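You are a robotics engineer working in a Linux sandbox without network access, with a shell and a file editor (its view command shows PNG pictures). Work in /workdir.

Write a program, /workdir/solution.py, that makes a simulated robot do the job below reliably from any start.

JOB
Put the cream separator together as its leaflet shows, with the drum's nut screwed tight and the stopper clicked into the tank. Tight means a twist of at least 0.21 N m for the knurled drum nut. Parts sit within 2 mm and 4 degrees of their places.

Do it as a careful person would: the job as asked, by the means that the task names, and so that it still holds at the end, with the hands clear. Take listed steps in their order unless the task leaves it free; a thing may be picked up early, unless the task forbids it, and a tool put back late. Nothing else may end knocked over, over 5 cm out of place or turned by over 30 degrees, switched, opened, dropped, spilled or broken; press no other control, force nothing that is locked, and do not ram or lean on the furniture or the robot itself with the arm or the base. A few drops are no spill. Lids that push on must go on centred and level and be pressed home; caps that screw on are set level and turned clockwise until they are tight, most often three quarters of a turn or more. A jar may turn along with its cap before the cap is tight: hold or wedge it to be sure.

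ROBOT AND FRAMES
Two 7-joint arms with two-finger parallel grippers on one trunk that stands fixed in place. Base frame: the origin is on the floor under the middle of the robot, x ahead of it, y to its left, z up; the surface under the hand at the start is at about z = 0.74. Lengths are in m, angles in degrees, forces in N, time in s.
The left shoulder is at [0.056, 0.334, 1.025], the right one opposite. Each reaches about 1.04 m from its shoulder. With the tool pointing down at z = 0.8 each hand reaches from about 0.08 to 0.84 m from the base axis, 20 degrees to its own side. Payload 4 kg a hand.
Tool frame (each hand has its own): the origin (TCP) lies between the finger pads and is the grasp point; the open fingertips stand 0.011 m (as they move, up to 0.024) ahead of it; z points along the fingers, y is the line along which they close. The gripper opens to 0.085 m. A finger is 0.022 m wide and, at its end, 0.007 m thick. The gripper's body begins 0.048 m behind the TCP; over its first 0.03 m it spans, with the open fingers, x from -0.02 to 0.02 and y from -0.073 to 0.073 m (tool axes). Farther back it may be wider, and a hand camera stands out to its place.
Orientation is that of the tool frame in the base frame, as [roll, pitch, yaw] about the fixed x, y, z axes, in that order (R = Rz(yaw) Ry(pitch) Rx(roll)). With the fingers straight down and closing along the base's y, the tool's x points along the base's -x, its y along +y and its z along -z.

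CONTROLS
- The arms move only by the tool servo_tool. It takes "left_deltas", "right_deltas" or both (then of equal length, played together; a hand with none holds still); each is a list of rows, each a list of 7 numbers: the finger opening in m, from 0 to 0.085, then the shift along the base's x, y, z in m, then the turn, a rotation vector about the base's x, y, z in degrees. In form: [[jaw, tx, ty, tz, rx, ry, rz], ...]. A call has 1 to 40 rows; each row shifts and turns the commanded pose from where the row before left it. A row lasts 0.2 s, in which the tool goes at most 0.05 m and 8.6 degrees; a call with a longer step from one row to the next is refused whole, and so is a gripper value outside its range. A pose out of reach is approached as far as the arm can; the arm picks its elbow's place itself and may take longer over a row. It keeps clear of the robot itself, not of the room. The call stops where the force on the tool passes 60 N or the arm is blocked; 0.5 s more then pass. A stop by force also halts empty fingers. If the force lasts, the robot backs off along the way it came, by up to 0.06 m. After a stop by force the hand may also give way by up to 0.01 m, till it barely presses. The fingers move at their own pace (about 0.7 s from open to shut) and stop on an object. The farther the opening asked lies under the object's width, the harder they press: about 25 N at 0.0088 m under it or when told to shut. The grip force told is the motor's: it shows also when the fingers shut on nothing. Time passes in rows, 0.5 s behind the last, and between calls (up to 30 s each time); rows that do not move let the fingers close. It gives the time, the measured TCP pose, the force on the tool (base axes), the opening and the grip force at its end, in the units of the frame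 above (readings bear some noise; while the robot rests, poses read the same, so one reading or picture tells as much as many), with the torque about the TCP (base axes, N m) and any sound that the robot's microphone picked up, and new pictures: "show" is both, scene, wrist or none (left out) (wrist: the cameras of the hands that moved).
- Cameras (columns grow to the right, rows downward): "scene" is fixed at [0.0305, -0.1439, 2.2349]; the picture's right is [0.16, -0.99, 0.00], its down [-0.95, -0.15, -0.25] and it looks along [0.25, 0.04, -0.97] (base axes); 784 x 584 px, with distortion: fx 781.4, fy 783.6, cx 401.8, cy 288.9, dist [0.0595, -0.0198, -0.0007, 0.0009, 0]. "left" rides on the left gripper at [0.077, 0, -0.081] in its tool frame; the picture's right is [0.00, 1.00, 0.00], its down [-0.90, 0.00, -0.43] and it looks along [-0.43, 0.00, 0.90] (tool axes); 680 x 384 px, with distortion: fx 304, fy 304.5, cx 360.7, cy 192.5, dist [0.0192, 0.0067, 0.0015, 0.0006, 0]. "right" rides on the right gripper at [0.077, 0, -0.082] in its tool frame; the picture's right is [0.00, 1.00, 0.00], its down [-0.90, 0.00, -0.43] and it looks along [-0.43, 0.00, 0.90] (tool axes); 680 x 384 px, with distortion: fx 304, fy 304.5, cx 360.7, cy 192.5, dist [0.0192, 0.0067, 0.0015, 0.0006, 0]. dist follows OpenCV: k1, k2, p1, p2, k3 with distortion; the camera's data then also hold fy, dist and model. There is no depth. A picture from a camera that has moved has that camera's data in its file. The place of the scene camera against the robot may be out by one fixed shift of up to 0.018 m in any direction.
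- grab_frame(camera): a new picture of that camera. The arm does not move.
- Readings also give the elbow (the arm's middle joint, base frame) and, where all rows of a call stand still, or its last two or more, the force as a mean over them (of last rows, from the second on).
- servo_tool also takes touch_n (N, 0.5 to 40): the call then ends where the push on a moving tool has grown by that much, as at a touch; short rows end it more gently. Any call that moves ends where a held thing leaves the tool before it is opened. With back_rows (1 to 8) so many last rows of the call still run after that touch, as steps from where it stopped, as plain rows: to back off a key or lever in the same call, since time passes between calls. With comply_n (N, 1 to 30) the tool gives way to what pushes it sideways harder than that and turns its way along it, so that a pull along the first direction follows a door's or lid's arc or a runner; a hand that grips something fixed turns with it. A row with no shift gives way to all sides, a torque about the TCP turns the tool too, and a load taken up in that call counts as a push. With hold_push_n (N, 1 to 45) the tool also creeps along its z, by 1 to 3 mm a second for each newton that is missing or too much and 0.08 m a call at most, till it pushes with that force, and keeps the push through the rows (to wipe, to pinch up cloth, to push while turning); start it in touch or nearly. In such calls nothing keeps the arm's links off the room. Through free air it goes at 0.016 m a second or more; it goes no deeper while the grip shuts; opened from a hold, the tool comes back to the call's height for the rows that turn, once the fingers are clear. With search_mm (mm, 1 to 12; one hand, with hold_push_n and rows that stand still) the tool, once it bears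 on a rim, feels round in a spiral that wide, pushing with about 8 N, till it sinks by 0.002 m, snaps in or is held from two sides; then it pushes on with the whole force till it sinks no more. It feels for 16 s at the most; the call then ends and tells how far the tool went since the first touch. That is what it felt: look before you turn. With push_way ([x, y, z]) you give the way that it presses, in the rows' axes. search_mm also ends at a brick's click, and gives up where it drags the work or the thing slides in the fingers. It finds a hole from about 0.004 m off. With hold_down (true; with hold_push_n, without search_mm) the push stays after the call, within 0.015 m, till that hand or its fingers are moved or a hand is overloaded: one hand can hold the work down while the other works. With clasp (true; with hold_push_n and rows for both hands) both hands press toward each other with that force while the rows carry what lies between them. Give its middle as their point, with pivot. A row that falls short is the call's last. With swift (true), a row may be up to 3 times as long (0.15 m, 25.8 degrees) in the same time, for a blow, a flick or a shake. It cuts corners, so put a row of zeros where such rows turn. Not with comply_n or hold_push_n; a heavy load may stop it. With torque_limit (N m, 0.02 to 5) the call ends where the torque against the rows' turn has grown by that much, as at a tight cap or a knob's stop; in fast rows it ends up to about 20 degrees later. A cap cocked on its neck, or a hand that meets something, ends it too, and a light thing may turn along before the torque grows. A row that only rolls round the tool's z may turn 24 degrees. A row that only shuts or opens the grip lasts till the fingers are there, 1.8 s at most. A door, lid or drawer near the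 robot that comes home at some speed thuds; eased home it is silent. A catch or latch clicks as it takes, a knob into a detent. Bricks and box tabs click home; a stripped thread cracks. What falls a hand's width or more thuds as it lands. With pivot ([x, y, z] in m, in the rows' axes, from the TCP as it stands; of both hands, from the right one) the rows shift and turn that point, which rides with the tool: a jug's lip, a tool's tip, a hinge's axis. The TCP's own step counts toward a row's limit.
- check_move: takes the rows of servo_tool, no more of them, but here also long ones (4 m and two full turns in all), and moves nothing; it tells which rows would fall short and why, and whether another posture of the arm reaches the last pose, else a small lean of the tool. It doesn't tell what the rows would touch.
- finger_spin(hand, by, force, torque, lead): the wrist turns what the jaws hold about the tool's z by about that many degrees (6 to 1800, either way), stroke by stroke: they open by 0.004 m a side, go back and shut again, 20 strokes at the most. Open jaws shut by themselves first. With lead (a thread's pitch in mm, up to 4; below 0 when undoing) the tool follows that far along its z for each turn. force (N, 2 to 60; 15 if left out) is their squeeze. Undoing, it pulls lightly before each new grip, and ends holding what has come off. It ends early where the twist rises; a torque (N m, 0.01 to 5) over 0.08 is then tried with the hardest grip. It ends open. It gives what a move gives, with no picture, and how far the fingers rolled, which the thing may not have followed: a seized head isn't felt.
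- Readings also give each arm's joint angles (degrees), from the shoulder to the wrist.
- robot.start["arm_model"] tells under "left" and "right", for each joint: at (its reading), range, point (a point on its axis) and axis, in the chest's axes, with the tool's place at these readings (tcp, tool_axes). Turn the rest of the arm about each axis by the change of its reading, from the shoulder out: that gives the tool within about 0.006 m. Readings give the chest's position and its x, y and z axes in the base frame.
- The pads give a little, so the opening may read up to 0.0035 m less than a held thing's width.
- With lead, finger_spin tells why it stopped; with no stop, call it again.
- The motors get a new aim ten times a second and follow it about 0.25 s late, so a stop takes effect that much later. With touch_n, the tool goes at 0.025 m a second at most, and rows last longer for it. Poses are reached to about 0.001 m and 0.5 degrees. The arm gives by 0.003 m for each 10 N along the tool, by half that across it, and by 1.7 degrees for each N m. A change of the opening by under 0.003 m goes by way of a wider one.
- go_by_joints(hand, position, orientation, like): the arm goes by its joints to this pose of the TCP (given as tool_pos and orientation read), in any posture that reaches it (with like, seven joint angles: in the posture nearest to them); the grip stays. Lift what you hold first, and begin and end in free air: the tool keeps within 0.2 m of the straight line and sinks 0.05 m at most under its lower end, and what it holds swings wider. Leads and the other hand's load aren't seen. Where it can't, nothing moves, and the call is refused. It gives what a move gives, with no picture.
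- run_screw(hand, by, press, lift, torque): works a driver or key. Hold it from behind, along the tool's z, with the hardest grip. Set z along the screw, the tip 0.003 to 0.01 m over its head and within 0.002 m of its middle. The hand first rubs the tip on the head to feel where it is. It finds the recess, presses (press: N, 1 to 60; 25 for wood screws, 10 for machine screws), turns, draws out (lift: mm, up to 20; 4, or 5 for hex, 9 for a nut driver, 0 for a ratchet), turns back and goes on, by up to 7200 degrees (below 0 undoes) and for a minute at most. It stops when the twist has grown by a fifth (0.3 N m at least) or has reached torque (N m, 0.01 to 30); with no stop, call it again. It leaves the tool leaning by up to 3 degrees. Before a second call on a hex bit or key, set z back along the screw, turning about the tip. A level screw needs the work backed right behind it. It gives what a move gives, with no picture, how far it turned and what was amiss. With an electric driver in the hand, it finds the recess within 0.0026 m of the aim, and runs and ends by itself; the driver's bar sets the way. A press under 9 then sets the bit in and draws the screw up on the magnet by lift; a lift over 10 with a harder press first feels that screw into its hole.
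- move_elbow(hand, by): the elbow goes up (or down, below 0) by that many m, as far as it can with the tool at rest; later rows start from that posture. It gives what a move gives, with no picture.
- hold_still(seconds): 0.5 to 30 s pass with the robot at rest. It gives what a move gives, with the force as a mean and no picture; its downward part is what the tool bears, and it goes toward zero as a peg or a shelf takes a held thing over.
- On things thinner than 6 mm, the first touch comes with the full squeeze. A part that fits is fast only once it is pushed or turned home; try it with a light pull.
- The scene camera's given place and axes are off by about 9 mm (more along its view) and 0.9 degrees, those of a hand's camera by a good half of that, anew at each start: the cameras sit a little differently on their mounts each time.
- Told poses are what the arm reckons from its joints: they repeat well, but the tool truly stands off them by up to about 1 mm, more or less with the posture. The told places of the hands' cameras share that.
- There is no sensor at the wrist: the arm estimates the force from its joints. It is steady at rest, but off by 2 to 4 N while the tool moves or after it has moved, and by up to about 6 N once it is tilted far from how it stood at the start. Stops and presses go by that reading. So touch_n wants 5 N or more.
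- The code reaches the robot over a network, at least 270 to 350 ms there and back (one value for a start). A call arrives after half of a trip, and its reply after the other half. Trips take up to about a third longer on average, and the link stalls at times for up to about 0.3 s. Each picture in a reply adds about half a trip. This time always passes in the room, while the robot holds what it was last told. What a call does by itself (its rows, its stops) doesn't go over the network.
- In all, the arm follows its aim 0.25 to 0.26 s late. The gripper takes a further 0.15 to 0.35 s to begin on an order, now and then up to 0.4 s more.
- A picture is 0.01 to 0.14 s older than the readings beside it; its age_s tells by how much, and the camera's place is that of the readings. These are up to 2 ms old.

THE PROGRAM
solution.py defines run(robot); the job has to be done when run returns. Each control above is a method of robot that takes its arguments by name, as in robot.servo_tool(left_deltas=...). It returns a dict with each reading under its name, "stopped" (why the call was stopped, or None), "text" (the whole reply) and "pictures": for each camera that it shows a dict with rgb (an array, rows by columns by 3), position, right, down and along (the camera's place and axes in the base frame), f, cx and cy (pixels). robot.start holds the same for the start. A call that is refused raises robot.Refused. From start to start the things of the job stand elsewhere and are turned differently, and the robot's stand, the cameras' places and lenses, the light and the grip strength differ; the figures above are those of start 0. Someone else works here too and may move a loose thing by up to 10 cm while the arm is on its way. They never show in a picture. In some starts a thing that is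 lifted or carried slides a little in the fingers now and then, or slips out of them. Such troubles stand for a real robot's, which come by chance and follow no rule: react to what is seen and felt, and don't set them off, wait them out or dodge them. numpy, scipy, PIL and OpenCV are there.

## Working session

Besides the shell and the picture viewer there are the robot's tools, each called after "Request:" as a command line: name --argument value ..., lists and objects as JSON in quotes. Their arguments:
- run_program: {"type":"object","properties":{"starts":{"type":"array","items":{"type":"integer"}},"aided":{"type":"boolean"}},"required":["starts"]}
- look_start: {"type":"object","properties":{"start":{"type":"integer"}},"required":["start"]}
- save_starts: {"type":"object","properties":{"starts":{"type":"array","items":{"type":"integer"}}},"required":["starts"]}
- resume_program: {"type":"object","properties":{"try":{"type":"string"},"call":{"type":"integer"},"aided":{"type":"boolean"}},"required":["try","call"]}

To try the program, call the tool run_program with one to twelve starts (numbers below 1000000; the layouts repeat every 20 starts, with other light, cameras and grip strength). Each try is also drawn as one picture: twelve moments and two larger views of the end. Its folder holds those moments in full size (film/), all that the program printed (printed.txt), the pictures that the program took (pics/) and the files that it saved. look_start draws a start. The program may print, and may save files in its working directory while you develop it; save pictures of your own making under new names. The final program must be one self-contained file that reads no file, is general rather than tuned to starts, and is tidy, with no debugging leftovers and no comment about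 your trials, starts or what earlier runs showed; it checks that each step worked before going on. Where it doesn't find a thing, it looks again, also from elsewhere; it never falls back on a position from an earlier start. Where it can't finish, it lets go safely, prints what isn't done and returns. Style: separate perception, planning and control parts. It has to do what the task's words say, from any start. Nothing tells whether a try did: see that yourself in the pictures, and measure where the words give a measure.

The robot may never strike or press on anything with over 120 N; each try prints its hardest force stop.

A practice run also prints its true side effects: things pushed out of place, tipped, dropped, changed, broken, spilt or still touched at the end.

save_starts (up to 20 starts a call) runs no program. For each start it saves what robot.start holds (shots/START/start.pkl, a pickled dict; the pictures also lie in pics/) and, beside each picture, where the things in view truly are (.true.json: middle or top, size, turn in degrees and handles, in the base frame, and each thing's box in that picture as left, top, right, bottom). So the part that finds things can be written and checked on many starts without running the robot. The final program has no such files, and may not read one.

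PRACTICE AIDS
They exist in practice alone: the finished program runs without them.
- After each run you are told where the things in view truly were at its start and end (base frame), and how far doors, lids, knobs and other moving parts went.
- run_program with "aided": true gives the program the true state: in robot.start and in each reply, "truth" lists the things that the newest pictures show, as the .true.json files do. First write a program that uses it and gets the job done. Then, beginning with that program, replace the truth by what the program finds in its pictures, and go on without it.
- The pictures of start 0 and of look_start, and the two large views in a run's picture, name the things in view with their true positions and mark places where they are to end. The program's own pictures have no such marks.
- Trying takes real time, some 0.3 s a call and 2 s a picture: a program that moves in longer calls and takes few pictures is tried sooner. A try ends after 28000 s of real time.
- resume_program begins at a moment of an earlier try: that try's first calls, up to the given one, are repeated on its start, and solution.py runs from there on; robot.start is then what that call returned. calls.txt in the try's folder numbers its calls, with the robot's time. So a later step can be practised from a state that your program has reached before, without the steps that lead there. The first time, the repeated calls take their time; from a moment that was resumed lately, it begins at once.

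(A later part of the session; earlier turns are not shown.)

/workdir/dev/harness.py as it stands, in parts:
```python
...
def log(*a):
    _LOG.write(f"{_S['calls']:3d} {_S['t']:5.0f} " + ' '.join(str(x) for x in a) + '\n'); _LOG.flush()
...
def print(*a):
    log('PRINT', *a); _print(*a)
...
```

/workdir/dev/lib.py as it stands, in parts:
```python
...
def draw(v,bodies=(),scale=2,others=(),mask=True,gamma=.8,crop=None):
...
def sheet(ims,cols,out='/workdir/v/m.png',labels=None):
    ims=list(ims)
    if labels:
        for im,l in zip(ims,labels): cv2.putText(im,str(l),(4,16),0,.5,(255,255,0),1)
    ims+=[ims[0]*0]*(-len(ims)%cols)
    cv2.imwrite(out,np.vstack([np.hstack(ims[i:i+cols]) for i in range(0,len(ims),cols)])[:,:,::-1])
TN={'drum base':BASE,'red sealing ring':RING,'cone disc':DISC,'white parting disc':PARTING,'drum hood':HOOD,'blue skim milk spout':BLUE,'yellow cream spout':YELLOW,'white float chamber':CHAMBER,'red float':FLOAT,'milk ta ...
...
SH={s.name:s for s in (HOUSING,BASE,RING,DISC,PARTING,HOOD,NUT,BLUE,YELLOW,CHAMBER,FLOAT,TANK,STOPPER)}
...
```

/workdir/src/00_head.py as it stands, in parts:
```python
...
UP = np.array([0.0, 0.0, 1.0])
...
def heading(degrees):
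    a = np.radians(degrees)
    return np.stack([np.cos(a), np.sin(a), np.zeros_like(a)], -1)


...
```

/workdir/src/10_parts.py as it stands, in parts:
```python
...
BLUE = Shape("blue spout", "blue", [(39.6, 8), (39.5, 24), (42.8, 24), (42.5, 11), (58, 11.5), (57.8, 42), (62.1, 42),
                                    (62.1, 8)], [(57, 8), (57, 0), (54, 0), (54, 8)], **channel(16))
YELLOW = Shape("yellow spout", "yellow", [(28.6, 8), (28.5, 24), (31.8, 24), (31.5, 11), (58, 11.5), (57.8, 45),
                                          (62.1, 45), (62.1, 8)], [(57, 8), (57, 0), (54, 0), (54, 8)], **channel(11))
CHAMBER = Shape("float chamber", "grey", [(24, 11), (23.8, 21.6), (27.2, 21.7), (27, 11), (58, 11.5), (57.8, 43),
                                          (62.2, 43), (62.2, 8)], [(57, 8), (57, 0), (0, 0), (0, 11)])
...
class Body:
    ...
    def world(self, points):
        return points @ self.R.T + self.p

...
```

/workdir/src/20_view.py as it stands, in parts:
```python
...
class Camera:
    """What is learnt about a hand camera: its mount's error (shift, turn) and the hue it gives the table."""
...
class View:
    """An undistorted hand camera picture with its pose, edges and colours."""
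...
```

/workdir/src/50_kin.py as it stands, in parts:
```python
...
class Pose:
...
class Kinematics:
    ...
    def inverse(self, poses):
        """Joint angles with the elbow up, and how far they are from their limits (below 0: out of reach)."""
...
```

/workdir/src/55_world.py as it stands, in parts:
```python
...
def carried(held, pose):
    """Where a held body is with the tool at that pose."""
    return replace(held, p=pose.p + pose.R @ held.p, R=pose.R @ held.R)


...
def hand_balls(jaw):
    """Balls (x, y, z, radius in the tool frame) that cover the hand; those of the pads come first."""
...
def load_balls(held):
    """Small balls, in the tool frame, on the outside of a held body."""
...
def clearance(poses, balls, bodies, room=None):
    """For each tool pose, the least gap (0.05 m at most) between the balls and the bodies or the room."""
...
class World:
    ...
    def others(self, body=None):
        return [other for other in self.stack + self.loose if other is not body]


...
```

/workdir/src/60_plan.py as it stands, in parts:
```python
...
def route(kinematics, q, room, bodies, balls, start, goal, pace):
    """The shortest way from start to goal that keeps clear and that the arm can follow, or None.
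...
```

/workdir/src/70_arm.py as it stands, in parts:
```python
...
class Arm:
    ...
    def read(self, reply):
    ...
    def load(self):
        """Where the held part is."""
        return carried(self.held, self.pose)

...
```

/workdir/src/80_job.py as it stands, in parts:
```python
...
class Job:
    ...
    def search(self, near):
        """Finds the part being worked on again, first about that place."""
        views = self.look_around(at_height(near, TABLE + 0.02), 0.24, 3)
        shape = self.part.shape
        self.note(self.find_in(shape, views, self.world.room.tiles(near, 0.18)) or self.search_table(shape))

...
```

```bash
cd /workdir; cat > dev/lg.sh <<'E'
#!/bin/bash
# dev/lg.sh RUN_startK FROMCALL TOCALL
awk -v a=$2 -v b=${3:-99999} '($1+0>=a && $1+0<=b) || !($1 ~ /^[0-9]+$/)' /workdir/runs/$1/log.txt | sed -e 's/stopped in row \([0-9]*\) ([a-z]* hand): the force on the tool changed.*\(heard.*\)/T\1 \2/' -e 's/stopped in row \([0-9]*\) ([a-z]* hand): the force on the tool changed.*/T\1/' -e "s/servo_tool //" -e "s/{'touch_n': 6}//" -e 's/  */ /g' -e 's/ ref\[.*//' -e 's/yaw-*0.0 //' | cut -c1-${W:-175}
E
chmod +x dev/lg.sh; grep -n "PRINT\|LOST" runs/016_*/log.txt | cut -c1-200; dev/lg.sh 016_start16 85
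```

```text
runs/016_start16/log.txt:94:136   395 LOST w52.1 [536.2   7.8 925.1] chest axes: [[1.0, 0.0, 0.0], [0.0, 1.0, 0.0], [0.0, 0.0, 1.0]]
runs/016_start16/log.txt:95:136   395 PRINT cone disc: it is no longer between the fingers; trying again
runs/016_start16/log.txt:105:159   476 PRINT Stopped: there is no way to take the cone disc. Not done: cone disc, cone disc, cone disc, parting disc, drum hood, drum nut, blue spout, yellow spout, flo
runs/016_start17/log.txt:22: 38   166 PRINT Stopped: the drum nut wasn't found. Not done: drum base, sealing ring, cone disc, cone disc, cone disc, cone disc, cone disc, parting disc, drum hood, drum 
runs/016_start18/log.txt:52: 73   259 PRINT sealing ring: it doesn't go down to its place; trying again
runs/016_start18/log.txt:81:131   454 PRINT sealing ring: it doesn't go down to its place; trying again
runs/016_start18/log.txt:110:191   651 PRINT sealing ring: it doesn't go down to its place; trying again
runs/016_start18/log.txt:219:374  1284 LOST w0.0 [ 310.1 -157.6  851.1] stopped in row 7 (left hand): the held thing left the tool; the commanded pose is now the measured one
runs/016_start18/log.txt:220:374  1284 PRINT blue spout: it is no longer between the fingers; trying again
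runs/016_start18/log.txt:261:457  1464 LOST w0.0 [ 480.5 -280.1  991.8] stopped in row 9 (right hand): the held thing left the tool; the commanded pose is now the measured one
runs/016_start18/log.txt:262:457  1464 PRINT milk tank: it is no longer between the fingers; trying again
runs/016_start18/log.txt:274:483  1518 PRINT milk tank: it isn't seen in its place; trying again
runs/016_start18/log.txt:281:508  1610 PRINT Stopped: the milk tank wasn't found. Not done: milk tank, stopper.
runs/016_start19/log.txt:126:189   511 LOST w0.0 [258.4  26.7 825.8] stopped in row 1 (left hand): the held thing left the tool; the commanded pose is now the measured one
runs/016_start19/log.txt:127:189   511 PRINT drum nut: it is no longer between the fingers; trying again
runs/016_start19/log.txt:176:272   907 LOST w19.2 [501.   16.  994.1] chest axes: [[1.0, 0.0001, 0.0005], [-0.0001, 1.0, 0.0002], [-0.0005, -0.0002, 1.0]]
runs/016_start19/log.txt:177:272   907 PRINT float chamber: it is no longer between the fingers; trying again
runs/016_start19/log.txt:185:297   994 PRINT Stopped: the float chamber wasn't found. Not done: float chamber, float, milk tank, stopper.
runs/016_start41/log.txt:190:285   960 PRINT float: it doesn't go down to its place; trying again
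runs/016_start41/log.txt:208:324  1086 PRINT float: it isn't seen in its place; trying again
runs/016_start41/log.txt:214:348  1167 PRINT Stopped: the float wasn't found. Not done: float, milk tank, stopper.
runs/016_start42/log.txt:70:101   297 PRINT cone disc: it isn't seen in the fingers; trying again
runs/016_start42/log.txt:79:129   392 PRINT Stopped: the cone disc wasn't found. Not done: cone disc, cone disc, cone disc, parting disc, drum hood, drum nut, blue spout, yellow spout, float chamber, 
 87 254 find_held v32 cone disc [535.7 9.1 916.4] tilt0.3 yaw-30.1 m0.72 err[ 0.8 -0.9 2.4] ttilt0 dhand[-0.1 -0.1 -0.4] w56.4
 91 264 left [535.5 9.3 859.1] w56.4 T27
 92 271 left {'hold_push_n': 8, 'search_mm': 4} [533. 10.6 858.4] w56.4 stopped in row 3 (left hand): it sank and bears again, or is held from two sides; the commanded pose is
 93 272 left [532.9 10.3 858.3] w56.4 T3
 93 272 lower False from [ 0.2 0.6 75.6] to [-1.8 0.8 6.7] q3 29
 95 276 find_held v33 cone disc [534.8 9.7 915.2] tilt7.0 yaw-29.7 m0.74 err[ 0.3 -1. 1.1] ttilt6 dhand[-0.3 0.1 0.8] w56.4
 97 278 find_held v34 cone disc [535.3 9.7 915.6] tilt0.1 yaw-29.8 m0.72 err[ 1.3 -0.3 0.6] ttilt1 dhand[-0.1 -0.2 0.3] w56.4
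 98 285 left [534.4 10.4 858.5] w56.4 T28
 99 292 left {'hold_push_n': 8, 'search_mm': 4} [531.7 11.5 857.6] w56.4 stopped in row 3 (left hand): it sank and bears again, or is held from two sides; the commanded pose i
100 293 left [531.7 11.5 857.6] w56.4 T4
100 293 lower True from [-0. 0.2 76.1] to [-2.1 1. 5.1] q3 27
101 295 jaw 75 w74.9 [531.7 11.5 857.6] f [ 0.2 0.9 -2. ]
102 297 find_set_down v35 cone disc [535.5 8.5 841.7] tilt0.7 yaw-29.9 m0.79 err[ 1.5 -0.6 1.7] ttilt0 d[ 0.2 -1. 2.2] ok
102 297 === STEP 4 cone disc cpu45
102 297 choose cone disc left cost0.6 lean10 yaw150>135 to[534.6 9.9 843. ]
103 300 refind v36 cone disc [380. 282.4 764.6] tilt0.0 m0.80 err[1. 0.4 0.6] ttilt0 d[-0.4 -0.4 0.1]
108 309 jaw 52 w56.9 [382. 281.4 778.3] f [-0.1 -0.7 -1.5]
110 315 find_held v37 cone disc [536.2 8.4 917.4] tilt1.0 yaw-15.0 m0.77 err[ 2.2 -1.7 1.4] ttilt1 dhand[ 0.9 -0.3 -1.7] w56.9
112 322 left [535.9 8.9 861.6] w56.9 T26
112 322 lower False from [-0.1 -0.4 73.3] to [0.1 0.1 6.3] q3 30
114 325 find_held v38 cone disc [535.6 9.6 916. ] tilt2.4 yaw-14.9 m0.76 err[ 1.4 -1.2 2. ] ttilt4 dhand[ 0.3 0.1 -0.2] w56.9
118 330 find_held v39 cone disc [535.6 9.6 916.5] tilt0.8 yaw-14.9 m0.80 err[ 2.5 -1.3 2.5] ttilt1 dhand[ 0.5 -0.2 -0.5] w56.9
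120 338 left [536.3 8.6 861.5] w56.9 T26
121 355 left {'hold_push_n': 8, 'search_mm': 4} [539.2 6.7 860.9] w56.4 the left tool went since the first touch: [0.0028, -0.0017, -0.0006]
122 356 left [539.2 6.7 861.1] w56.4 T4
122 356 lower False from [ 0.3 0.1 73.5] to [ 3.6 -2.2 6.3] q3 27
124 360 find_held v40 cone disc [535.2 9.8 916.7] tilt8.1 yaw-14.3 m0.75 err[ 1.7 -1.4 1.7] ttilt9 dhand[-1.1 0.1 -1.3] w56.4
128 365 find_held v41 cone disc [535. 9.6 915.4] tilt0.8 yaw-15.0 m0.82 err[ 2.1 -1.3 1.4] ttilt1 dhand[ 0.2 0.2 -0.1] w56.4
132 374 left [537.1 7. 861.9] w56.4 T24
133 390 left {'hold_push_n': 8, 'search_mm': 4} [536.4 0.2 858.1] w54.0 stopped in row 3 (left hand): the held thing left the tool; the commanded pose is now the measured one 
134 392 left [536.5 0.1 858.1] w54.0 T4
134 392 lower False from [-0.3 -0. 72.6] to [-0.2 -7.3 5.2] q3 25
135 393 left {} [536.7 -0.6 887.2] w52.1 stopped in row 4 (left hand): the held thing left the tool; the commanded pose is now the measured one
136 395 LOST w52.1 [536.2 7.8 925.1] chest axes: [[1.0, 0.0, 0.0], [0.0, 1.0, 0.0], [0.0, 0.0, 1.0]]
136 395 PRINT cone disc: it is no longer between the fingers; trying again
137 397 jaw 75 w75.1 [536.2 7.7 925. ] f [ 0.5 -0.3 -1.3]
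141 410 find cone disc 3v 
152 450 find cone disc 10v 
159 476 find cone disc 6v [ 839.5 -445.8 764.5]m0.68
159 476 choose None
159 476 choose None
159 476 choose None
159 476 choose None
159 476 choose None
159 476 PRINT Stopped: there is no way to take the cone disc. Not done: cone disc, cone disc, cone disc, parting disc, drum hood, drum nut, blue spout, yellow spout, float cha
160 481 jaw 75 w75.1 [ 478.8 220. 1079.9] f [ 1.4 0.9 -1.2]
162 485 END cpu55
```

```bash
cd /workdir; dev/lg.sh 016_start16 0 87 | grep -v " find "
```

```text
 1 5 go_by_joints right {} [ 379.5 -309.9 1100.3] w85.2 
 2 7 go_by_joints left {} [ 359.8 270.1 1079.9] w85.2 
 9 28 calibrate housing [535.3 9.6 740. ] tilt0.0 m0.79 mount[ 0.6 -2.2 -14.2][-0.1 0.2 0. ]
 17 59 calibrate housing [534. 10.2 740. ] tilt0.0 m0.84 mount[ 2.3 -0.1 -6. ][0. 0.3 0.3]
 18 66 aim_lugs housing [534.6 9.9 740. ] tilt0.0 yaw0.1 m0.69 
 18 66 === STEP 0 drum base cpu40
 18 66 choose drum base right cost0.7 lean-0 yaw-75>-75 to[534.6 9.9 815. ]
 19 99 refind v19 drum base [360.5 11.2 740.1] tilt0.0 m0.82 err[0.5 0.2 0.1] ttilt0 d[0.8 0.1 0.1]
 24 107 jaw 0 w15.6 [360.8 10.8 816.4] f [ 0.5 0.1 -0.2]
 26 113 find_held v20 drum base [533.5 10.8 855.5] tilt0.3 m0.78 err[0.5 0.1 1.5] ttilt0 dhand[ 0.6 0.2 -1.1] w15.6
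 28 118 right [534.2 9.2 898.9] w15.6 T14
 29 120 right {'hold_push_n': 6} [533.9 9.1 899.2] w15.6 
 30 122 right {'hold_push_n': 6} [533.7 8.9 899. ] w15.6 
 31 124 right {'hold_push_n': 6} [532.8 9.1 892.7] w15.6 
 31 124 lower True from [-0.1 -0.6 39.7] to [-0.2 -0.8 2.8] q3 30
 32 126 jaw 42 w42.0 [533. 9.2 893.4] f [ 0. -0.1 -0.1]
 33 128 find_set_down v21 drum base [534.1 9.9 816. ] tilt0.3 yaw0.1 m0.83 err[-0. -0.2 1. ] ttilt0 d[ 0.1 -0.3 1. ] ok
 33 128 === STEP 1 sealing ring cpu41
 33 128 choose sealing ring left cost1.1 lean0 yaw90>45 to[534.6 9.9 828.7]
 35 134 refind v22 sealing ring [557. 404.5 759.6] tilt0.0 m0.79 err[1. 0.5 0.7] ttilt0 d[-0.4 1.1 0.1]
 41 144 jaw 66 w71.5 [556.8 404.4 772.9] f [ 0.5 -0.2 -0.9]
 43 151 find_held v23 sealing ring [535.9 8.9 918.6] tilt1.2 yaw-44.8 m0.73 err[ 0.8 -1. 0.7] ttilt1 dhand[ 0.5 -0.1 -0.8] w71.5
 47 161 left [536.1 10.2 855.5] w71.5 T29
 47 161 lower True from [ 0.3 0.6 89. ] to [ 0.3 0.4 14.6] q3 13
 48 163 jaw 85 w85.2 [536.2 10.2 855.5] f [-0.3 -0.3 -0.7]
 49 165 find_set_down v24 sealing ring [535.2 9.7 830.5] tilt1.1 yaw-44.9 m0.69 err[ 1.2 -0.3 1.6] ttilt0 d[-0.1 0.2 1.8] ok
 49 165 === STEP 2 cone disc cpu42
 49 165 choose cone disc left cost0.3 lean0 yaw45>30 to[534.6 9.9 836. ]
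 50 169 refind v25 cone disc [390.8 187.6 764.6] tilt0.0 m0.67 err[ 0.8 -0.4 0.6] ttilt0 d[-0.4 -0.9 0.1]
 56 178 jaw 52 w56.4 [390.6 188. 778.6] f [ 0.4 -1.2 -1.4]
 58 183 find_held v26 cone disc [535.3 9.3 916.3] tilt1.4 yaw-15.0 m0.68 err[ 0.3 -0.9 1.3] ttilt1 dhand[ 0. -0.1 -0.9] w56.4
 62 193 left [536. 9.8 855.5] w56.4 T29
 62 193 lower True from [ 0.1 -0.5 79.6] to [ 0.7 -0.1 6.4] q3 8
 63 195 jaw 75 w74.9 [536.1 9.7 855.5] f [ 1.4 1. -0.3]
 64 197 find_set_down v27 cone disc [536.4 9.6 837.7] tilt1.1 yaw-14.9 m0.66 err[ 1.3 -0.5 1.7] ttilt0 d[1.2 0.1 1.7] ok
 64 197 === STEP 3 cone disc cpu43
 64 197 choose cone disc left cost0.9 lean10 yaw150>120 to[534.6 9.9 839.5]
 65 202 refind v28 cone disc [369.1 377.1 764.6] tilt0.0 m0.81 err[1.1 0.1 0.6] ttilt0 d[-0.3 -0.5 0.1]
 70 211 jaw 52 w56.9 [370.8 375.3 778.7] f [-0.7 -0.3 -0.7]
 72 217 find_held v29 cone disc [536.2 8.3 916.4] tilt1.2 yaw-30.1 m0.71 err[ 1.3 -1.7 1.4] ttilt1 dhand[ 0.8 -0.1 -1.1] w56.9
 76 227 left [535.3 7.9 858.3] w56.9 T28
 76 227 lower False from [-0.2 -0.9 76.7] to [-0.3 -0.6 5.9] q3 33
 78 230 find_held v30 cone disc [535. 9.5 916. ] tilt0.2 yaw-30.0 m0.74 err[ 2. -1.5 2. ] ttilt1 dhand[ 0.4 -0.1 -0.3] w56.9
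 79 237 left [535.8 8.2 858.4] w56.9 T28
 80 245 left {'hold_push_n': 8, 'search_mm': 4} [533.5 8.1 858.3] w56.4 stopped in row 3 (left hand): it sank and bears again, or is held from two sides; the commanded pose is
 81 246 left [533.6 8.1 858.2] w56.4 T4
 81 246 lower False from [-0.3 -0.1 76.5] to [-1.5 -0.7 6. ] q3 32
 83 250 find_held v31 cone disc [534.9 9.5 915.9] tilt4.0 yaw-29.7 m0.71 err[ 1.2 -1.9 1.9] ttilt4 dhand[-0. 0.2 -0.2] w56.4
 87 254 find_held v32 cone disc [535.7 9.1 916.4] tilt0.3 yaw-30.1 m0.72 err[ 0.8 -0.9 2.4] ttilt0 dhand[-0.1 -0.1 -0.4] w56.4
```

View /workdir/runs/016_start16/film.png

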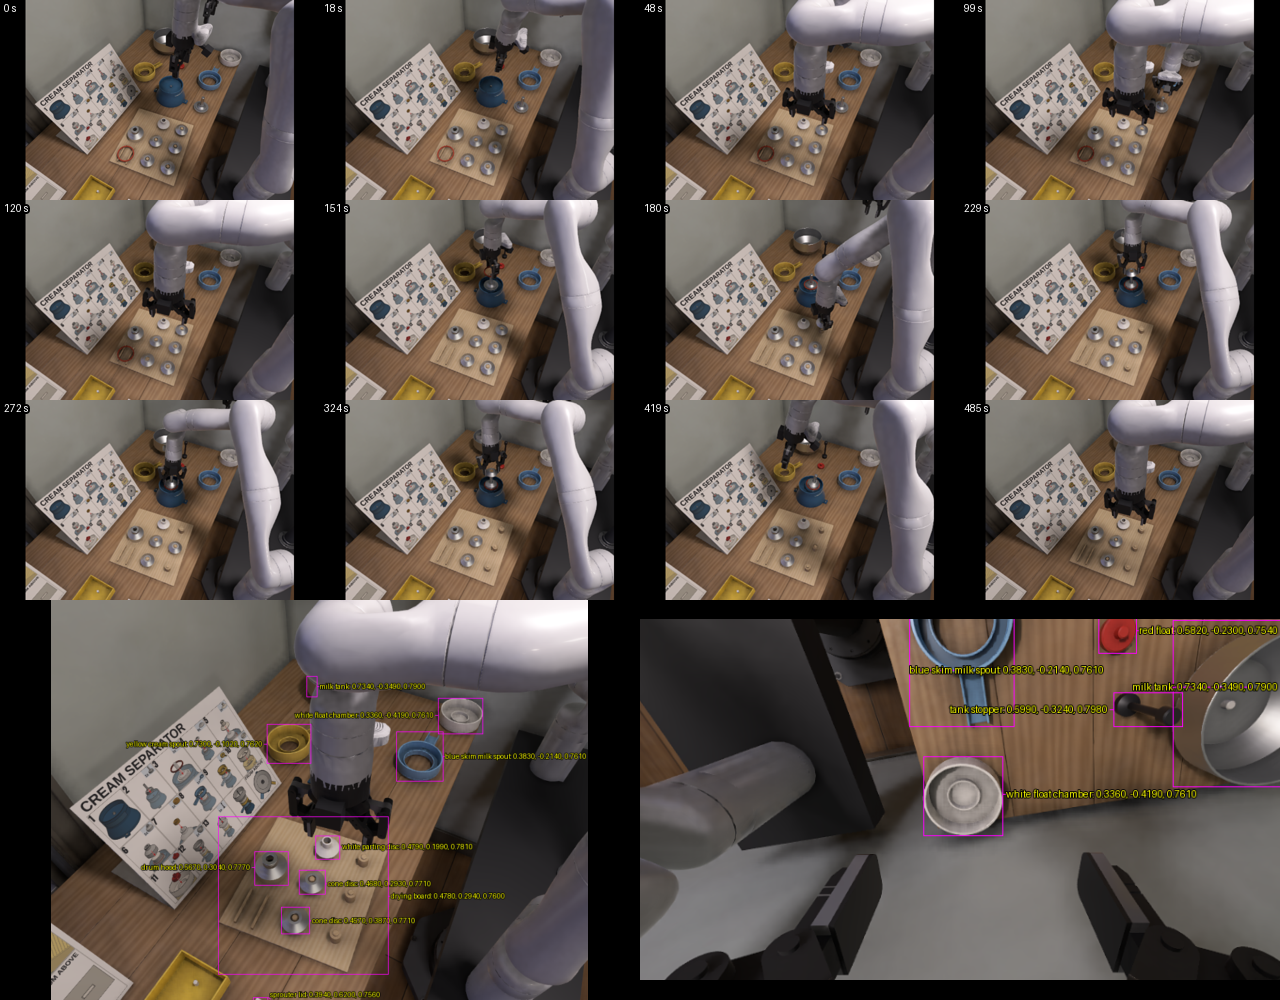

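```bash
cd /workdir; dev/lg.sh 016_start18 35 56; echo ...;  dev/lg.sh 016_start18 191 215;  echo ...; dev/lg.sh 016_start18 362 | grep -v "jaw "
```

```text
 35 134 refind v22 sealing ring [503.5 330.2 759.6] tilt0.0 m0.79 err[-0.5 0.2 0.7] ttilt0 d[0.6 0.6 0.1]
 43 146 jaw 66 w72.0 [502.3 330.1 772.9] f [ 0.3 0.4 -0.4]
 45 152 find_held v23 sealing ring [483.2 -40.4 923.8] tilt1.2 yaw-45.0 m0.57 err[-0.8 -0.4 3.9] ttilt5 dhand[ 0.7 -0.2 -5.8] w72.0
 49 157 find_held v24 sealing ring [483.4 -40.1 918.3] tilt0.7 yaw-45.0 m0.56 err[-0.5 -0.1 4.4] ttilt5 dhand[ 0.1 -0.1 0.1] w72.0
 51 164 left [483.6 -38.3 855.1] w72.0 T26
 51 164 lower False from [ 0.1 -0.3 89.4] to [-0.1 0.4 19.1] q3 11
 53 168 find_held v25 sealing ring [483.5 -40.4 917.7] tilt0.5 yaw-45.0 m0.55 err[-0.6 -0.4 3.8] ttilt4 dhand[ 0. -0. 0.] w72.0
...
191 651 PRINT sealing ring: it doesn't go down to its place; trying again
193 658 left [497.8 346.7 765.5] w71.6 T15
194 660 jaw 85 w85.0 [497.8 346.8 765.5] f [ 0.1 0.3 -0.1]
198 672 find sealing ring 3v 
209 710 find sealing ring 10v [496.8 341.8 759.5]m0.78
209 710 choose sealing ring left cost1.5 lean0 yaw90>45 to[484.2 -40.1 828.7]
211 718 refind v79 sealing ring [497. 342.6 759.6] tilt0.0 m0.77 err[-1. 0.6 0.7] ttilt0 d[0.1 0.9 0.1]
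...
363 1213 finger_spin left {'by': 360} [484.7 -37.2 917.8] w43.9 fingers rolled: 360.0 strokes: 3
365 1242 finger_spin left {'by': 360} [485.3 -39.3 917.6] w43.9 it turns too hard, or the strokes slip, at about 0.25 N m fingers rolled: 190.0 strokes: 3
367 1266 finger_spin left {'by': 360} [483.7 -38. 918.9] w43.9 the twist at the wrist rose to the torque asked for fingers rolled: 2.0 strokes: 2
369 1269 find_set_down v107 drum nut [483.7 -39.2 891.9] tilt0.2 yaw14.8 m0.79 err[-0.3 0.8 1.4] ttilt0 d[0.3 0.5 0.9] ok
369 1269 === STEP 10 blue spout cpu69
369 1269 choose float left cost0.0 lean-0 yaw120>135 to[484.2 -40.1 912. ]
369 1269 choose stopper right cost1.4 lean-15 yaw225>240 to[484.2 -40.1 948. ]
369 1269 choose blue spout left cost1.3 lean0 yaw207>90 to[484.2 -40.1 828. ]
370 1275 refind v108 blue spout [ 337.3 -211. 740.4] tilt0.0 yaw-108.1 m0.79 err[0.4 0.2 0.4] ttilt0 yerr-0.1 d[-0.5 0.5 0.4]
374 1284 left {} [ 310.1 -157.6 851.1] w0.0 stopped in row 7 (left hand): the held thing left the tool; the commanded pose is now the measured one
374 1284 LOST w0.0 [ 310.1 -157.6 851.1] stopped in row 7 (left hand): the held thing left the tool; the commanded pose is now the measured one
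374 1284 PRINT blue spout: it is no longer between the fingers; trying again
379 1298 find blue spout 3v [ 336. -205.1 740. ]m0.84
379 1298 choose blue spout left cost0.9 lean0 yaw188>75 to[484.2 -40.1 828. ]
380 1302 refind v112 blue spout [ 336.2 -205.3 740.4] tilt0.0 yaw-112.2 m0.84 err[-0.1 -0.2 0.4] ttilt0 yerr-0.2 d[ 0.2 -0.1 0.4]
388 1320 find_held v113 blue spout [483.4 -39.8 917.8] tilt0.3 yaw135.8 m0.69 err[-0.2 0.8 0.8] ttilt0 yerr1.8 dhand[-0.2 0. 0. ] w4.3
392 1331 lower True from [-0.8 -0.4 89.3] to [ 0.2 -0.8 0.2] q3 -14
394 1335 find_set_down v114 blue spout [483.5 -40.7 828.9] tilt0.3 yaw134.7 m0.70 err[0.4 0.2 0.9] ttilt0 yerr1.7 d[ 0.1 -1.1 0.9] ok
394 1335 === STEP 11 yellow spout cpu74
394 1335 choose yellow spout left cost0.6 lean-0 yaw141>90 to[484.2 -40.1 863. ]
395 1340 refind v115 yellow spout [ 503.8 -208.2 740.3] tilt0.0 yaw-84.4 m0.75 err[-0.5 -0.5 0.8] ttilt0 yerr-0.4 d[-0.9 0.7 0.3]
405 1358 find_held v116 yellow spout [483.4 -40.3 919.7] tilt0.3 yaw-135.3 m0.70 err[-0.6 0.4 1.2] ttilt0 yerr-0.3 dhand[-0.1 -0.3 -0.4] w4.0
409 1366 left [543.3 -39.4 909.5] w4.0 T22
409 1366 lower True from [-0.7 0.2 55.4] to [ 0.1 -0.1 1. ] q3 -13
411 1370 find_set_down v117 yellow spout [483.1 -39.7 863.6] tilt0.3 yaw-134.5 m0.76 err[-0.4 0.7 1.1] ttilt0 yerr-0.5 d[-0.3 -0.1 0.6] ok
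411 1370 === STEP 12 float chamber cpu76
411 1370 choose float chamber right cost1.3 lean-0 yaw150>225 to[484.2 -40.1 901. ]
413 1378 refind v118 float chamber [ 385.1 -478.1 740.3] tilt0.0 m0.69 err[ 0.1 -1.1 0.8] ttilt0 d[ 0.6 -0.8 0.3]
423 1396 find_held v119 float chamber [484.5 -39.2 931.4] tilt3.0 yaw74.9 m0.59 err[ 1. -0.2 -0.2] ttilt2 dhand[ 1.2 -0.6 -3.1] w4.7
426 1399 find_held v120 float chamber [485. -40.6 928. ] tilt1.0 yaw75.0 m0.67 err[ 1.1 -0.2 0.5] ttilt1 dhand[-0.2 0.3 0. ] w4.7
429 1405 lower True from [ 0.2 -0.2 27. ] to [ 0.3 0.4 -4. ] q3 6
431 1408 find_set_down v121 float chamber [484.8 -40.8 899.8] tilt1.6 yaw74.8 m0.53 err[ 1. -0.2 3.2] ttilt0 d[-0.1 -0.2 -1.2] ok
431 1408 === STEP 13 float cpu78
431 1408 choose float left cost0.7 lean0 yaw30>45 to[484.2 -40.1 912. ]
433 1416 refind v122 float [285.8 -93.5 740. ] tilt0.0 m0.78 err[ 0.8 -0.5 -0.4] ttilt0 d[ 1.2 -0.1 0. ]
441 1431 find_held v123 float [483.3 -40.2 961.1] tilt0.8 yaw14.7 m0.74 err[ 0.3 1. -0.3] ttilt0 dhand[-0.1 0.1 0.2] w14.0
443 1437 lower True from [-0.2 -0.2 50.3] to [-0. 0.3 -3.6] q3 -26
445 1441 find_set_down v124 float [483.8 -41.6 911.6] tilt1.0 yaw14.8 m0.76 err[-0.4 -0.6 3.2] ttilt0 d[ 0.4 -1.9 -0.4] ok
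445 1441 === STEP 14 milk tank cpu79
445 1441 choose milk tank right cost0.8 lean0 yaw240>-75 to[484.2 -40.1 937. ]
447 1448 refind v125 milk tank [ 594.9 -426.2 740.3] tilt0.0 m0.79 err[ 0.9 -1.2 0.3] ttilt0 d[ 0.4 -0.1 0.3]
457 1464 right {} [ 480.5 -280.1 991.8] w0.0 stopped in row 9 (right hand): the held thing left the tool; the commanded pose is now the measured one
457 1464 LOST w0.0 [ 480.5 -280.1 991.8] stopped in row 9 (right hand): the held thing left the tool; the commanded pose is now the measured one
457 1464 PRINT milk tank: it is no longer between the fingers; trying again
462 1478 find milk tank 3v [ 580.6 -399.4 740. ]m0.85
462 1478 choose milk tank right cost0.0 lean0 yaw-75>-30 to[484.2 -40.1 937. ]
463 1482 refind v129 milk tank [ 581.2 -399.2 740.3] tilt0.0 m0.77 err[ 1.2 -1.2 0.3] ttilt0 d[0.6 0.2 0.3]
472 1499 find_held v130 milk tank [484.5 -44.2 962.5] tilt0.6 yaw44.6 m0.69 err[ 0.5 -0.7 0.5] ttilt1 dhand[-0. -1. 0.7] w3.6
475 1502 find_held v131 milk tank [485.6 -41. 964. ] tilt0.0 yaw44.6 m0.70 err[ 0.6 -0.1 0. ] ttilt0 dhand[-0.3 -0.3 0.2] w3.6
479 1509 lower True from [ 0.8 -0.2 26.3] to [ 0.7 -0. -3.9] q3 -2
481 1513 find_set_down v132 milk tank [484.9 -40.9 933.2] tilt0.2 yaw44.8 m0.78 err[ 0. -0.8 0.2] ttilt0 d[-0.1 -0.2 -3.8] BAD
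483 1518 find_set_down v132,133,134 milk tank [485.1 -40.8 933. ] tilt0.1 yaw44.8 m0.82 err[ 0.1 -0.7 -0. ] ttilt0 d[ 0.1 -0.2 -4. ] BAD
483 1518 PRINT milk tank: it isn't seen in its place; trying again
488 1537 find milk tank 3v 
497 1570 go_by_joints left {} [ 580.3 139.5 1080. ] w85.3 
500 1580 find milk tank 10v 
504 1599 go_by_joints left {} [ 479.9 220.6 1080.4] w85.3 
508 1610 find milk tank 6v 
508 1610 PRINT Stopped: the milk tank wasn't found. Not done: milk tank, stopper.
511 1618 END cpu95
```

View /workdir/runs/016_start18/film.png

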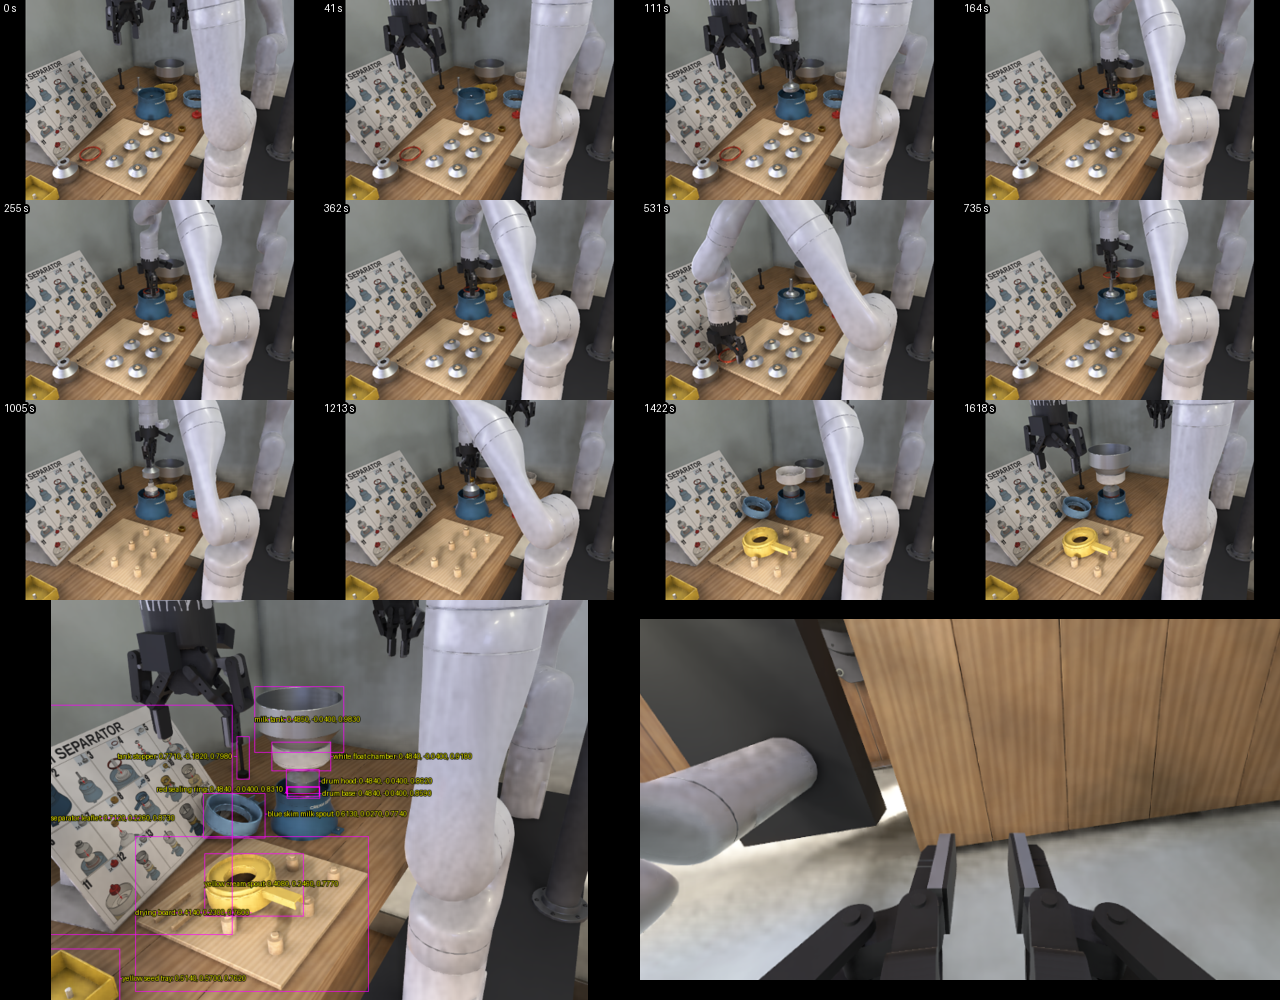

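```bash
cd /workdir; dev/lg.sh 016_start19 236 275 | grep -v "jaw "; echo; dev/lg.sh 016_start41 222 287 | grep -v "jaw "; cat >> dev/lib.py <<'E'
import zlib,io,builtins
builtins._G=globals()
class _U(pickle.Unpickler):
    def persistent_load(s,k): return None if k=='robot' else SH[k]
def zload(f): return _U(io.BytesIO(zlib.decompress(open(f,'rb').read()))).load()
def zview(run,n):
    d=zload(f'/workdir/runs/{run}/view{n:03d}.z');v=View(d['pic'],Camera(d['mount'],d['hue']),d['p'],d['R'],d['w']);v.d=d;v.n=n;return v
E
cat > dev/sv.py <<'E'
# sv.py run n n n ... : sheet of views
import os
exec(open('/workdir/dev/lib.py').read())
V=[zview(sys.argv[1],int(n)) for n in sys.argv[2:]]
sheet([draw(v,scale=float(os.environ.get('S',.75)),mask=False) for v in V],int(os.environ.get('C',2)),labels=[v.n for v in V])
E
python dev/sv.py 016_start18 117 118 119 121
```

```text
237 816 find_held v61 blue spout [484. -40.4 917.4] tilt0.3 yaw136.4 m0.74 err[-0.3 -0.8 0.4] ttilt1 yerr-1.6 dhand[-0.1 0.1 0. ] w4.6
239 825 left [541.9 -52.4 883.2] w3.8 T32
239 825 lower False from [-0.1 0. 89.6] to [0.3 0.1 4.5] q3 11
241 828 find_held v62 blue spout [483.6 -42.1 916.3] tilt3.2 yaw137.5 m0.76 err[-0.2 -0.7 2.3] ttilt3 yerr0.5 dhand[-1.5 0.5 1.3] w3.8
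244 832 find_held v63 blue spout [483.2 -40. 917.6] tilt0.3 yaw134.9 m0.74 err[-0.5 -0.4 1.6] ttilt0 yerr0.9 dhand[-0. -0.1 0.2] w3.8
248 843 left [540.4 -56.4 880.4] w3.8 T33
248 843 lower True from [-0.8 -0.6 90.6] to [-0.5 -0.5 1. ] q3 12
250 846 find_set_down v64 blue spout [483.4 -40.8 829. ] tilt0.2 yaw134.5 m0.78 err[-0.2 -0.2 1. ] ttilt0 yerr0.5 d[-0.2 -0.5 1. ] ok
250 846 === STEP 11 yellow spout cpu58
250 846 choose yellow spout right cost1.4 lean0 yaw252>135 to[483.8 -40.4 863. ]
252 856 refind v65 yellow spout [ 673.8 -185.5 740.5] tilt0.0 yaw-18.8 m0.73 err[ 0.6 -0.4 1. ] ttilt0 yerr-0.8 d[0.6 0.9 0.5]
257 870 find_held v66 yellow spout [483. -41.1 918.3] tilt0.5 yaw-134.7 m0.64 err[ 0.4 -0.8 1.8] ttilt1 yerr-0.7 dhand[ 0.3 -0.2 -0. ] w4.9
261 879 right [525.5 2.1 910.5] w4.9 T22
261 879 lower True from [ 0.7 0.1 55.3] to [-0.2 -0.1 1.4] q3 35
263 883 find_set_down v67 yellow spout [483.4 -40.8 864. ] tilt0.6 yaw-134.5 m0.79 err[ 1. -1.2 1.5] ttilt0 yerr-0.5 d[-0.5 -0.2 1. ] ok
263 883 === STEP 12 float chamber cpu60
263 883 choose float chamber right cost0.7 lean0 yaw-75>-15 to[483.8 -40.4 901. ]
264 890 refind v68 float chamber [ 355.1 -474.9 740.3] tilt0.0 m0.70 err[0.1 0.1 0.8] ttilt0 d[0.2 1.5 0.3]
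272 907 LOST w19.2 [501. 16. 994.1] chest axes: [[1.0, 0.0001, 0.0005], [-0.0001, 1.0, 0.0002], [-0.0005, -0.0002, 1.0]]
272 907 PRINT float chamber: it is no longer between the fingers; trying again
273 910 right {} [ 501.5 17.4 1002.4] w19.9 heard: thud
275 914 go_by_joints right {} [ 498.7 16.1 1032.6] w19.9 

227 793 find_held v58 yellow spout [634.2 9.4 918.7] tilt0.6 yaw-136.0 m0.71 err[0.2 0.1 1.2] ttilt0 yerr-1.0 dhand[-0.1 0.7 -0.2] w3.7
229 800 right [634. -49.2 909.6] w3.7 T21
229 800 lower True from [-0.4 0.3 54.6] to [-0.8 0.4 0.7] q3 38
231 803 find_set_down v59 yellow spout [632.8 10.3 863.5] tilt0.5 yaw-134.6 m0.78 err[ 0.3 -0.4 1. ] ttilt0 yerr-0.6 d[-0.9 0.6 0.5] ok
231 803 === STEP 12 float chamber cpu59
231 803 choose float chamber right cost0.2 lean-0 yaw180>240 to[633.6 9.7 901. ]
232 807 refind v60 float chamber [ 456.7 -315.5 740.2] tilt0.0 m0.76 err[-0.3 -0.5 0.7] ttilt0 d[0.1 1. 0.2]
241 825 find_held v61 float chamber [633.8 10.3 928.7] tilt0.7 yaw59.7 m0.69 err[0.6 0.3 0.2] ttilt1 dhand[ 0.4 -0.3 -0.3] w4.8
245 832 right [582.3 39.2 945.2] w4.8 T12
245 832 lower True from [ 0.2 -0.9 25.9] to [ 0.1 -0.4 0.4] q3 26
247 836 find_set_down v62 float chamber [633.8 9.5 901.4] tilt0.2 yaw59.9 m0.75 err[-0.2 -0.4 0.9] ttilt0 d[ 0.1 -0.1 0.4] ok
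247 836 === STEP 13 float cpu61
247 836 choose float right cost0.6 lean-15 yaw210>225 to[633.6 9.7 912. ]
248 840 refind v63 float [ 689.5 -115.9 740. ] tilt0.0 m0.84 err[-0.5 -0.9 -0.4] ttilt0 d[-0.2 0.4 0. ]
257 857 find_held v64 float [633.1 8.3 964.9] tilt9.2 yaw14.6 m0.78 err[-0.3 -0.2 2.3] ttilt0 dhand[-0.6 0.4 -3. ] w14.0
261 862 find_held v65 float [633.6 9.2 961.8] tilt0.7 yaw14.9 m0.72 err[-0.4 -0.6 2.4] ttilt9 dhand[ 0. -0.1 0.2] w14.0
264 870 right [627.5 3.4 954.2] w14.0 T19
264 870 lower False from [-0.1 -0.1 50.9] to [0.5 0.4 5.8] q3 22
266 873 find_held v66 float [633.5 10.2 961.9] tilt0.1 yaw14.9 m0.72 err[-0.5 -0.8 2.5] ttilt10 dhand[-0.1 0. -0.1] w14.0
268 879 right [627.1 3. 953.9] w14.0 T19
269 896 right {'hold_push_n': 8, 'search_mm': 4} [628.4 3.5 953.7] w14.0 the right tool went since the first touch: [0.0011, 0.0005, -0.0002]
270 898 right [628.3 3.9 953.8] w14.0 T4
270 898 lower False from [ 0. -0.6 49.8] to [1.5 0.7 5.4] q3 19
272 901 find_held v67 float [632.7 8.4 961.6] tilt0.6 yaw14.9 m0.72 err[-0.2 -0.5 2.2] ttilt8 dhand[-0.2 -0. 0.3] w14.0
274 908 right [627.7 3.5 953.9] w14.0 T19
275 925 right {'hold_push_n': 8, 'search_mm': 4} [626.1 4.2 953.8] w14.0 the right tool went since the first touch: [-0.0016, 0.001, -0.0001]
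276 927 right [624.9 3. 953.8] w14.0 T4
276 927 lower False from [ 0.4 -0.1 49.9] to [-2.1 0.4 5.1] q3 15
278 930 find_held v68 float [633.4 7.7 961.3] tilt0.8 yaw15.1 m0.69 err[-0.6 -0.1 1.9] ttilt8 dhand[-0.2 0.1 0.2] w14.0
282 939 right [627.5 3.9 953.9] w14.0 T20
283 956 right {'hold_push_n': 8, 'search_mm': 4} [625.5 3.5 953.6] w14.0 the right tool went since the first touch: [-0.0021, -0.0001, -0.0001]
284 958 right [624.7 2.8 953.7] w14.0 T4
284 958 lower False from [ 0.4 0.4 50.6] to [-2.3 -0.1 4.8] q3 12
285 960 PRINT float: it doesn't go down to its place; trying again
287 968 right [ 679.9 -121. 781.5] w14.0 T18
```

View /workdir/v/m.png

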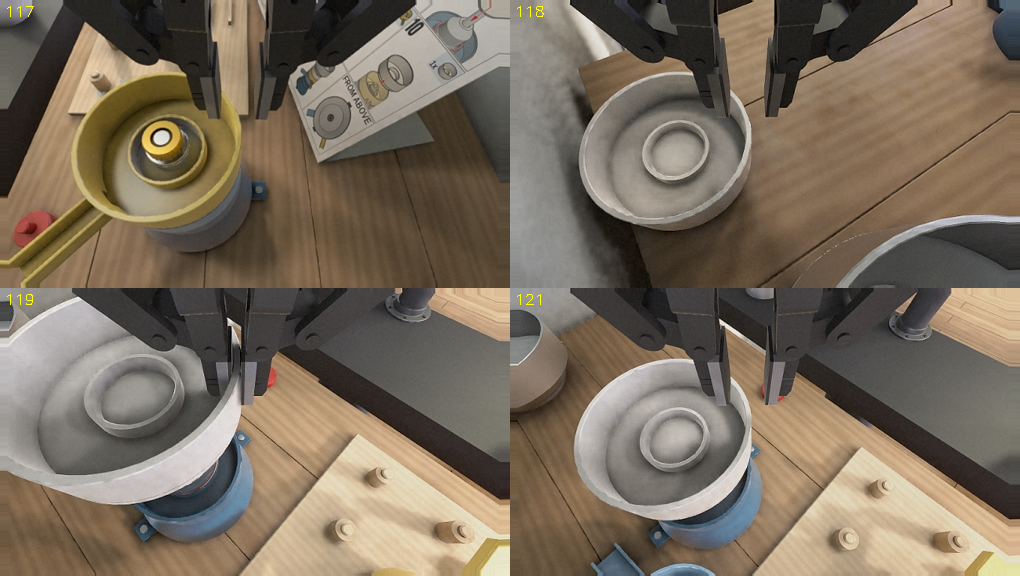

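```bash
cd /workdir; export OMP_NUM_THREADS=1 OPENBLAS_NUM_THREADS=1; cat >> dev/lib.py <<'E'
def true_of(v,b):
    o=[]
    for t in v.d['truth'] or []:
        if TN.get(t['name']) is b.shape:
            c=np.array(t['centre'],float)
            if b.shape in (BLUE,YELLOW): c-=0.0355*heading(float(t['yaw']))
            o.append((np.linalg.norm(b.world(UP*b.shape.height/2)-c),c,t))
    return min(o,key=lambda x:x[0])[1:] if o else (None,None)
def mid(b): return b.world(UP*b.shape.height/2)
E
cat > dev/t20.py <<'E'
exec(open('/workdir/dev/lib.py').read())
job=zload('/workdir/runs/016_start18/state12.z')[0]
w=job.world;arm=job.arms[1];v=zview('016_start18',119);held=v.d['held']
body=[b for b in w.loose if b.shape is CHAMBER][0]
v0=zview('016_start18',118)
st=Pose(v0.tool_p,v0.tool_R);go=Pose(v.tool_p,v.tool_R)
balls=np.vstack([hand_balls(.005),load_balls(held)])
print('ends',clearance([st,go],balls,w.others(body),w.room)*1000)
P=route(arm.kinematics,arm.kinematics.inverse([st])[0][0],w.room,w.others(body),balls,st,go,.035)
for p in P: print(carried(held,p).p*1000,clearance([p],balls,w.stack)*1000)
E
python dev/t20.py
cat > dev/t21.py <<'E'
exec(open('/workdir/dev/lib.py').read())
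import re,os
for f in sorted(glob.glob(f'/workdir/runs/{sys.argv[1]}_*/log.txt')):
    run=f.split('/')[-2];first=False
    for l in open(f):
        if ' refind ' in l: first=True
        m=re.search(r'find_held v(\d+)',l)
        if m and first:
            first=False
            d=zload(f'/workdir/runs/{run}/view{int(m[1]):03d}.z')
            class V: pass
            v=V();v.d=d
            e=carried(d['held'],Pose(d['p'],d['R']));c,t=true_of(v,e)
            if c is None: continue
            off=(c-mid(e));offt=off@d['R']*1000
            if np.linalg.norm(off)>.0022 or t['tilt']>1: print(run[-2:],m[1],e.shape.name,'true-exp tool',offt,'ttilt',t['tilt'],re.search(r' tilt\S+',l)[0],re.search(r'dhand.*?\]',l)[0])
E
python dev/t21.py 016; python - <<'E'
exec(open('/workdir/dev/lib.py').read())
d=zload('/workdir/runs/016_start41/view064.z');print([t for t in d['truth'] if 'red float' in t['name']])
E
```

```text
ends [-4.5 20. ]
[ 387.8 -462.4  806.3] [50.]
[ 395.4 -432.   816.1] [50.]
[ 403.2 -401.   825.8] [50.]
[ 411.2 -369.5  835.6] [50.]
[ 419.3 -337.3  845.3] [50.]
[ 427.5 -304.6  855.1] [50.]
[ 435.6 -271.2  864.9] [50.]
[ 443.7 -237.3  874.6] [37.6]
[ 451.6 -202.7  884.4] [21.9]
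[ 459.3 -167.6  894.1] [6.3]
[ 466.8 -131.9  903.9] [-0.9]
[474.  -95.7 913.7] [5.5]
[480.8 -59.  923.4] [15.3]
[484.  -40.5 928.3] [20.]
18 23 sealing ring true-exp tool [-0.1 -0.5 -1.9] ttilt 5  tilt1.2 dhand[ 0.7 -0.2 -5.8]
18 42 sealing ring true-exp tool [  6.   -0.2 -12.3] ttilt 4  tilt0.9 dhand[  4.7   0.  -11.1]
18 61 sealing ring true-exp tool [  4.8  -0.3 -12.4] ttilt 4  tilt1.1 dhand[  4.4  -0.1 -11.4]
18 86 cone disc true-exp tool [ 1.6  0.8 -1.3] ttilt 0  tilt0.6 dhand[-0.3  0.2  0.2]
18 119 float chamber true-exp tool [-0.5 -1.1 -3.2] ttilt 2  tilt3.0 dhand[ 1.2 -0.6 -3.1]
19 23 sealing ring true-exp tool [-0.3  0.4 -0.2] ttilt 2  tilt1.6 dhand[ 0.   0.4 -0.9]
19 60 blue spout true-exp tool [-1.4  0.5 -0.2] ttilt 3  tilt3.1 dhand[-2.9 -0.4 -1.3]
40 23 sealing ring true-exp tool [-1.1  1.1 -0.9] ttilt 2  tilt1.9 dhand[-0.2 -0.3 -1.4]
40 29 cone disc true-exp tool [-0.3 -0.   0.6] ttilt 2  tilt1.2 dhand[ 0.   0.6 -0.1]
41 23 sealing ring true-exp tool [ 0.1 -0.3 -0.1] ttilt 2  tilt1.3 dhand[ 0.7 -0.7 -1.4]
42 26 cone disc true-exp tool [ 0.5 -0.  -0.7] ttilt 2  tilt1.7 dhand[ 0.4  0.2 -2.3]
43 23 sealing ring true-exp tool [ 2.   0.6 -0.3] ttilt 2  tilt1.9 dhand[ 0.6  0.5 -1.1]
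43 51 blue spout true-exp tool [0.5 1.9 1. ] ttilt 0  tilt0.1 dhand[-0.2  0.3  0.3]
43 63 milk tank true-exp tool [ 2.3 -1.2  0.2] ttilt 1  tilt0.3 dhand[ 3.1  0.5 -0.9]
[{'name': 'red float', 'centre': [0.635, 0.01, 0.976], 'size': [0.044, 0.044, 0.028], 'yaw': -109.0, 'tilt': 0, 'foot_top_z': [0.962, 0.99]}]
```

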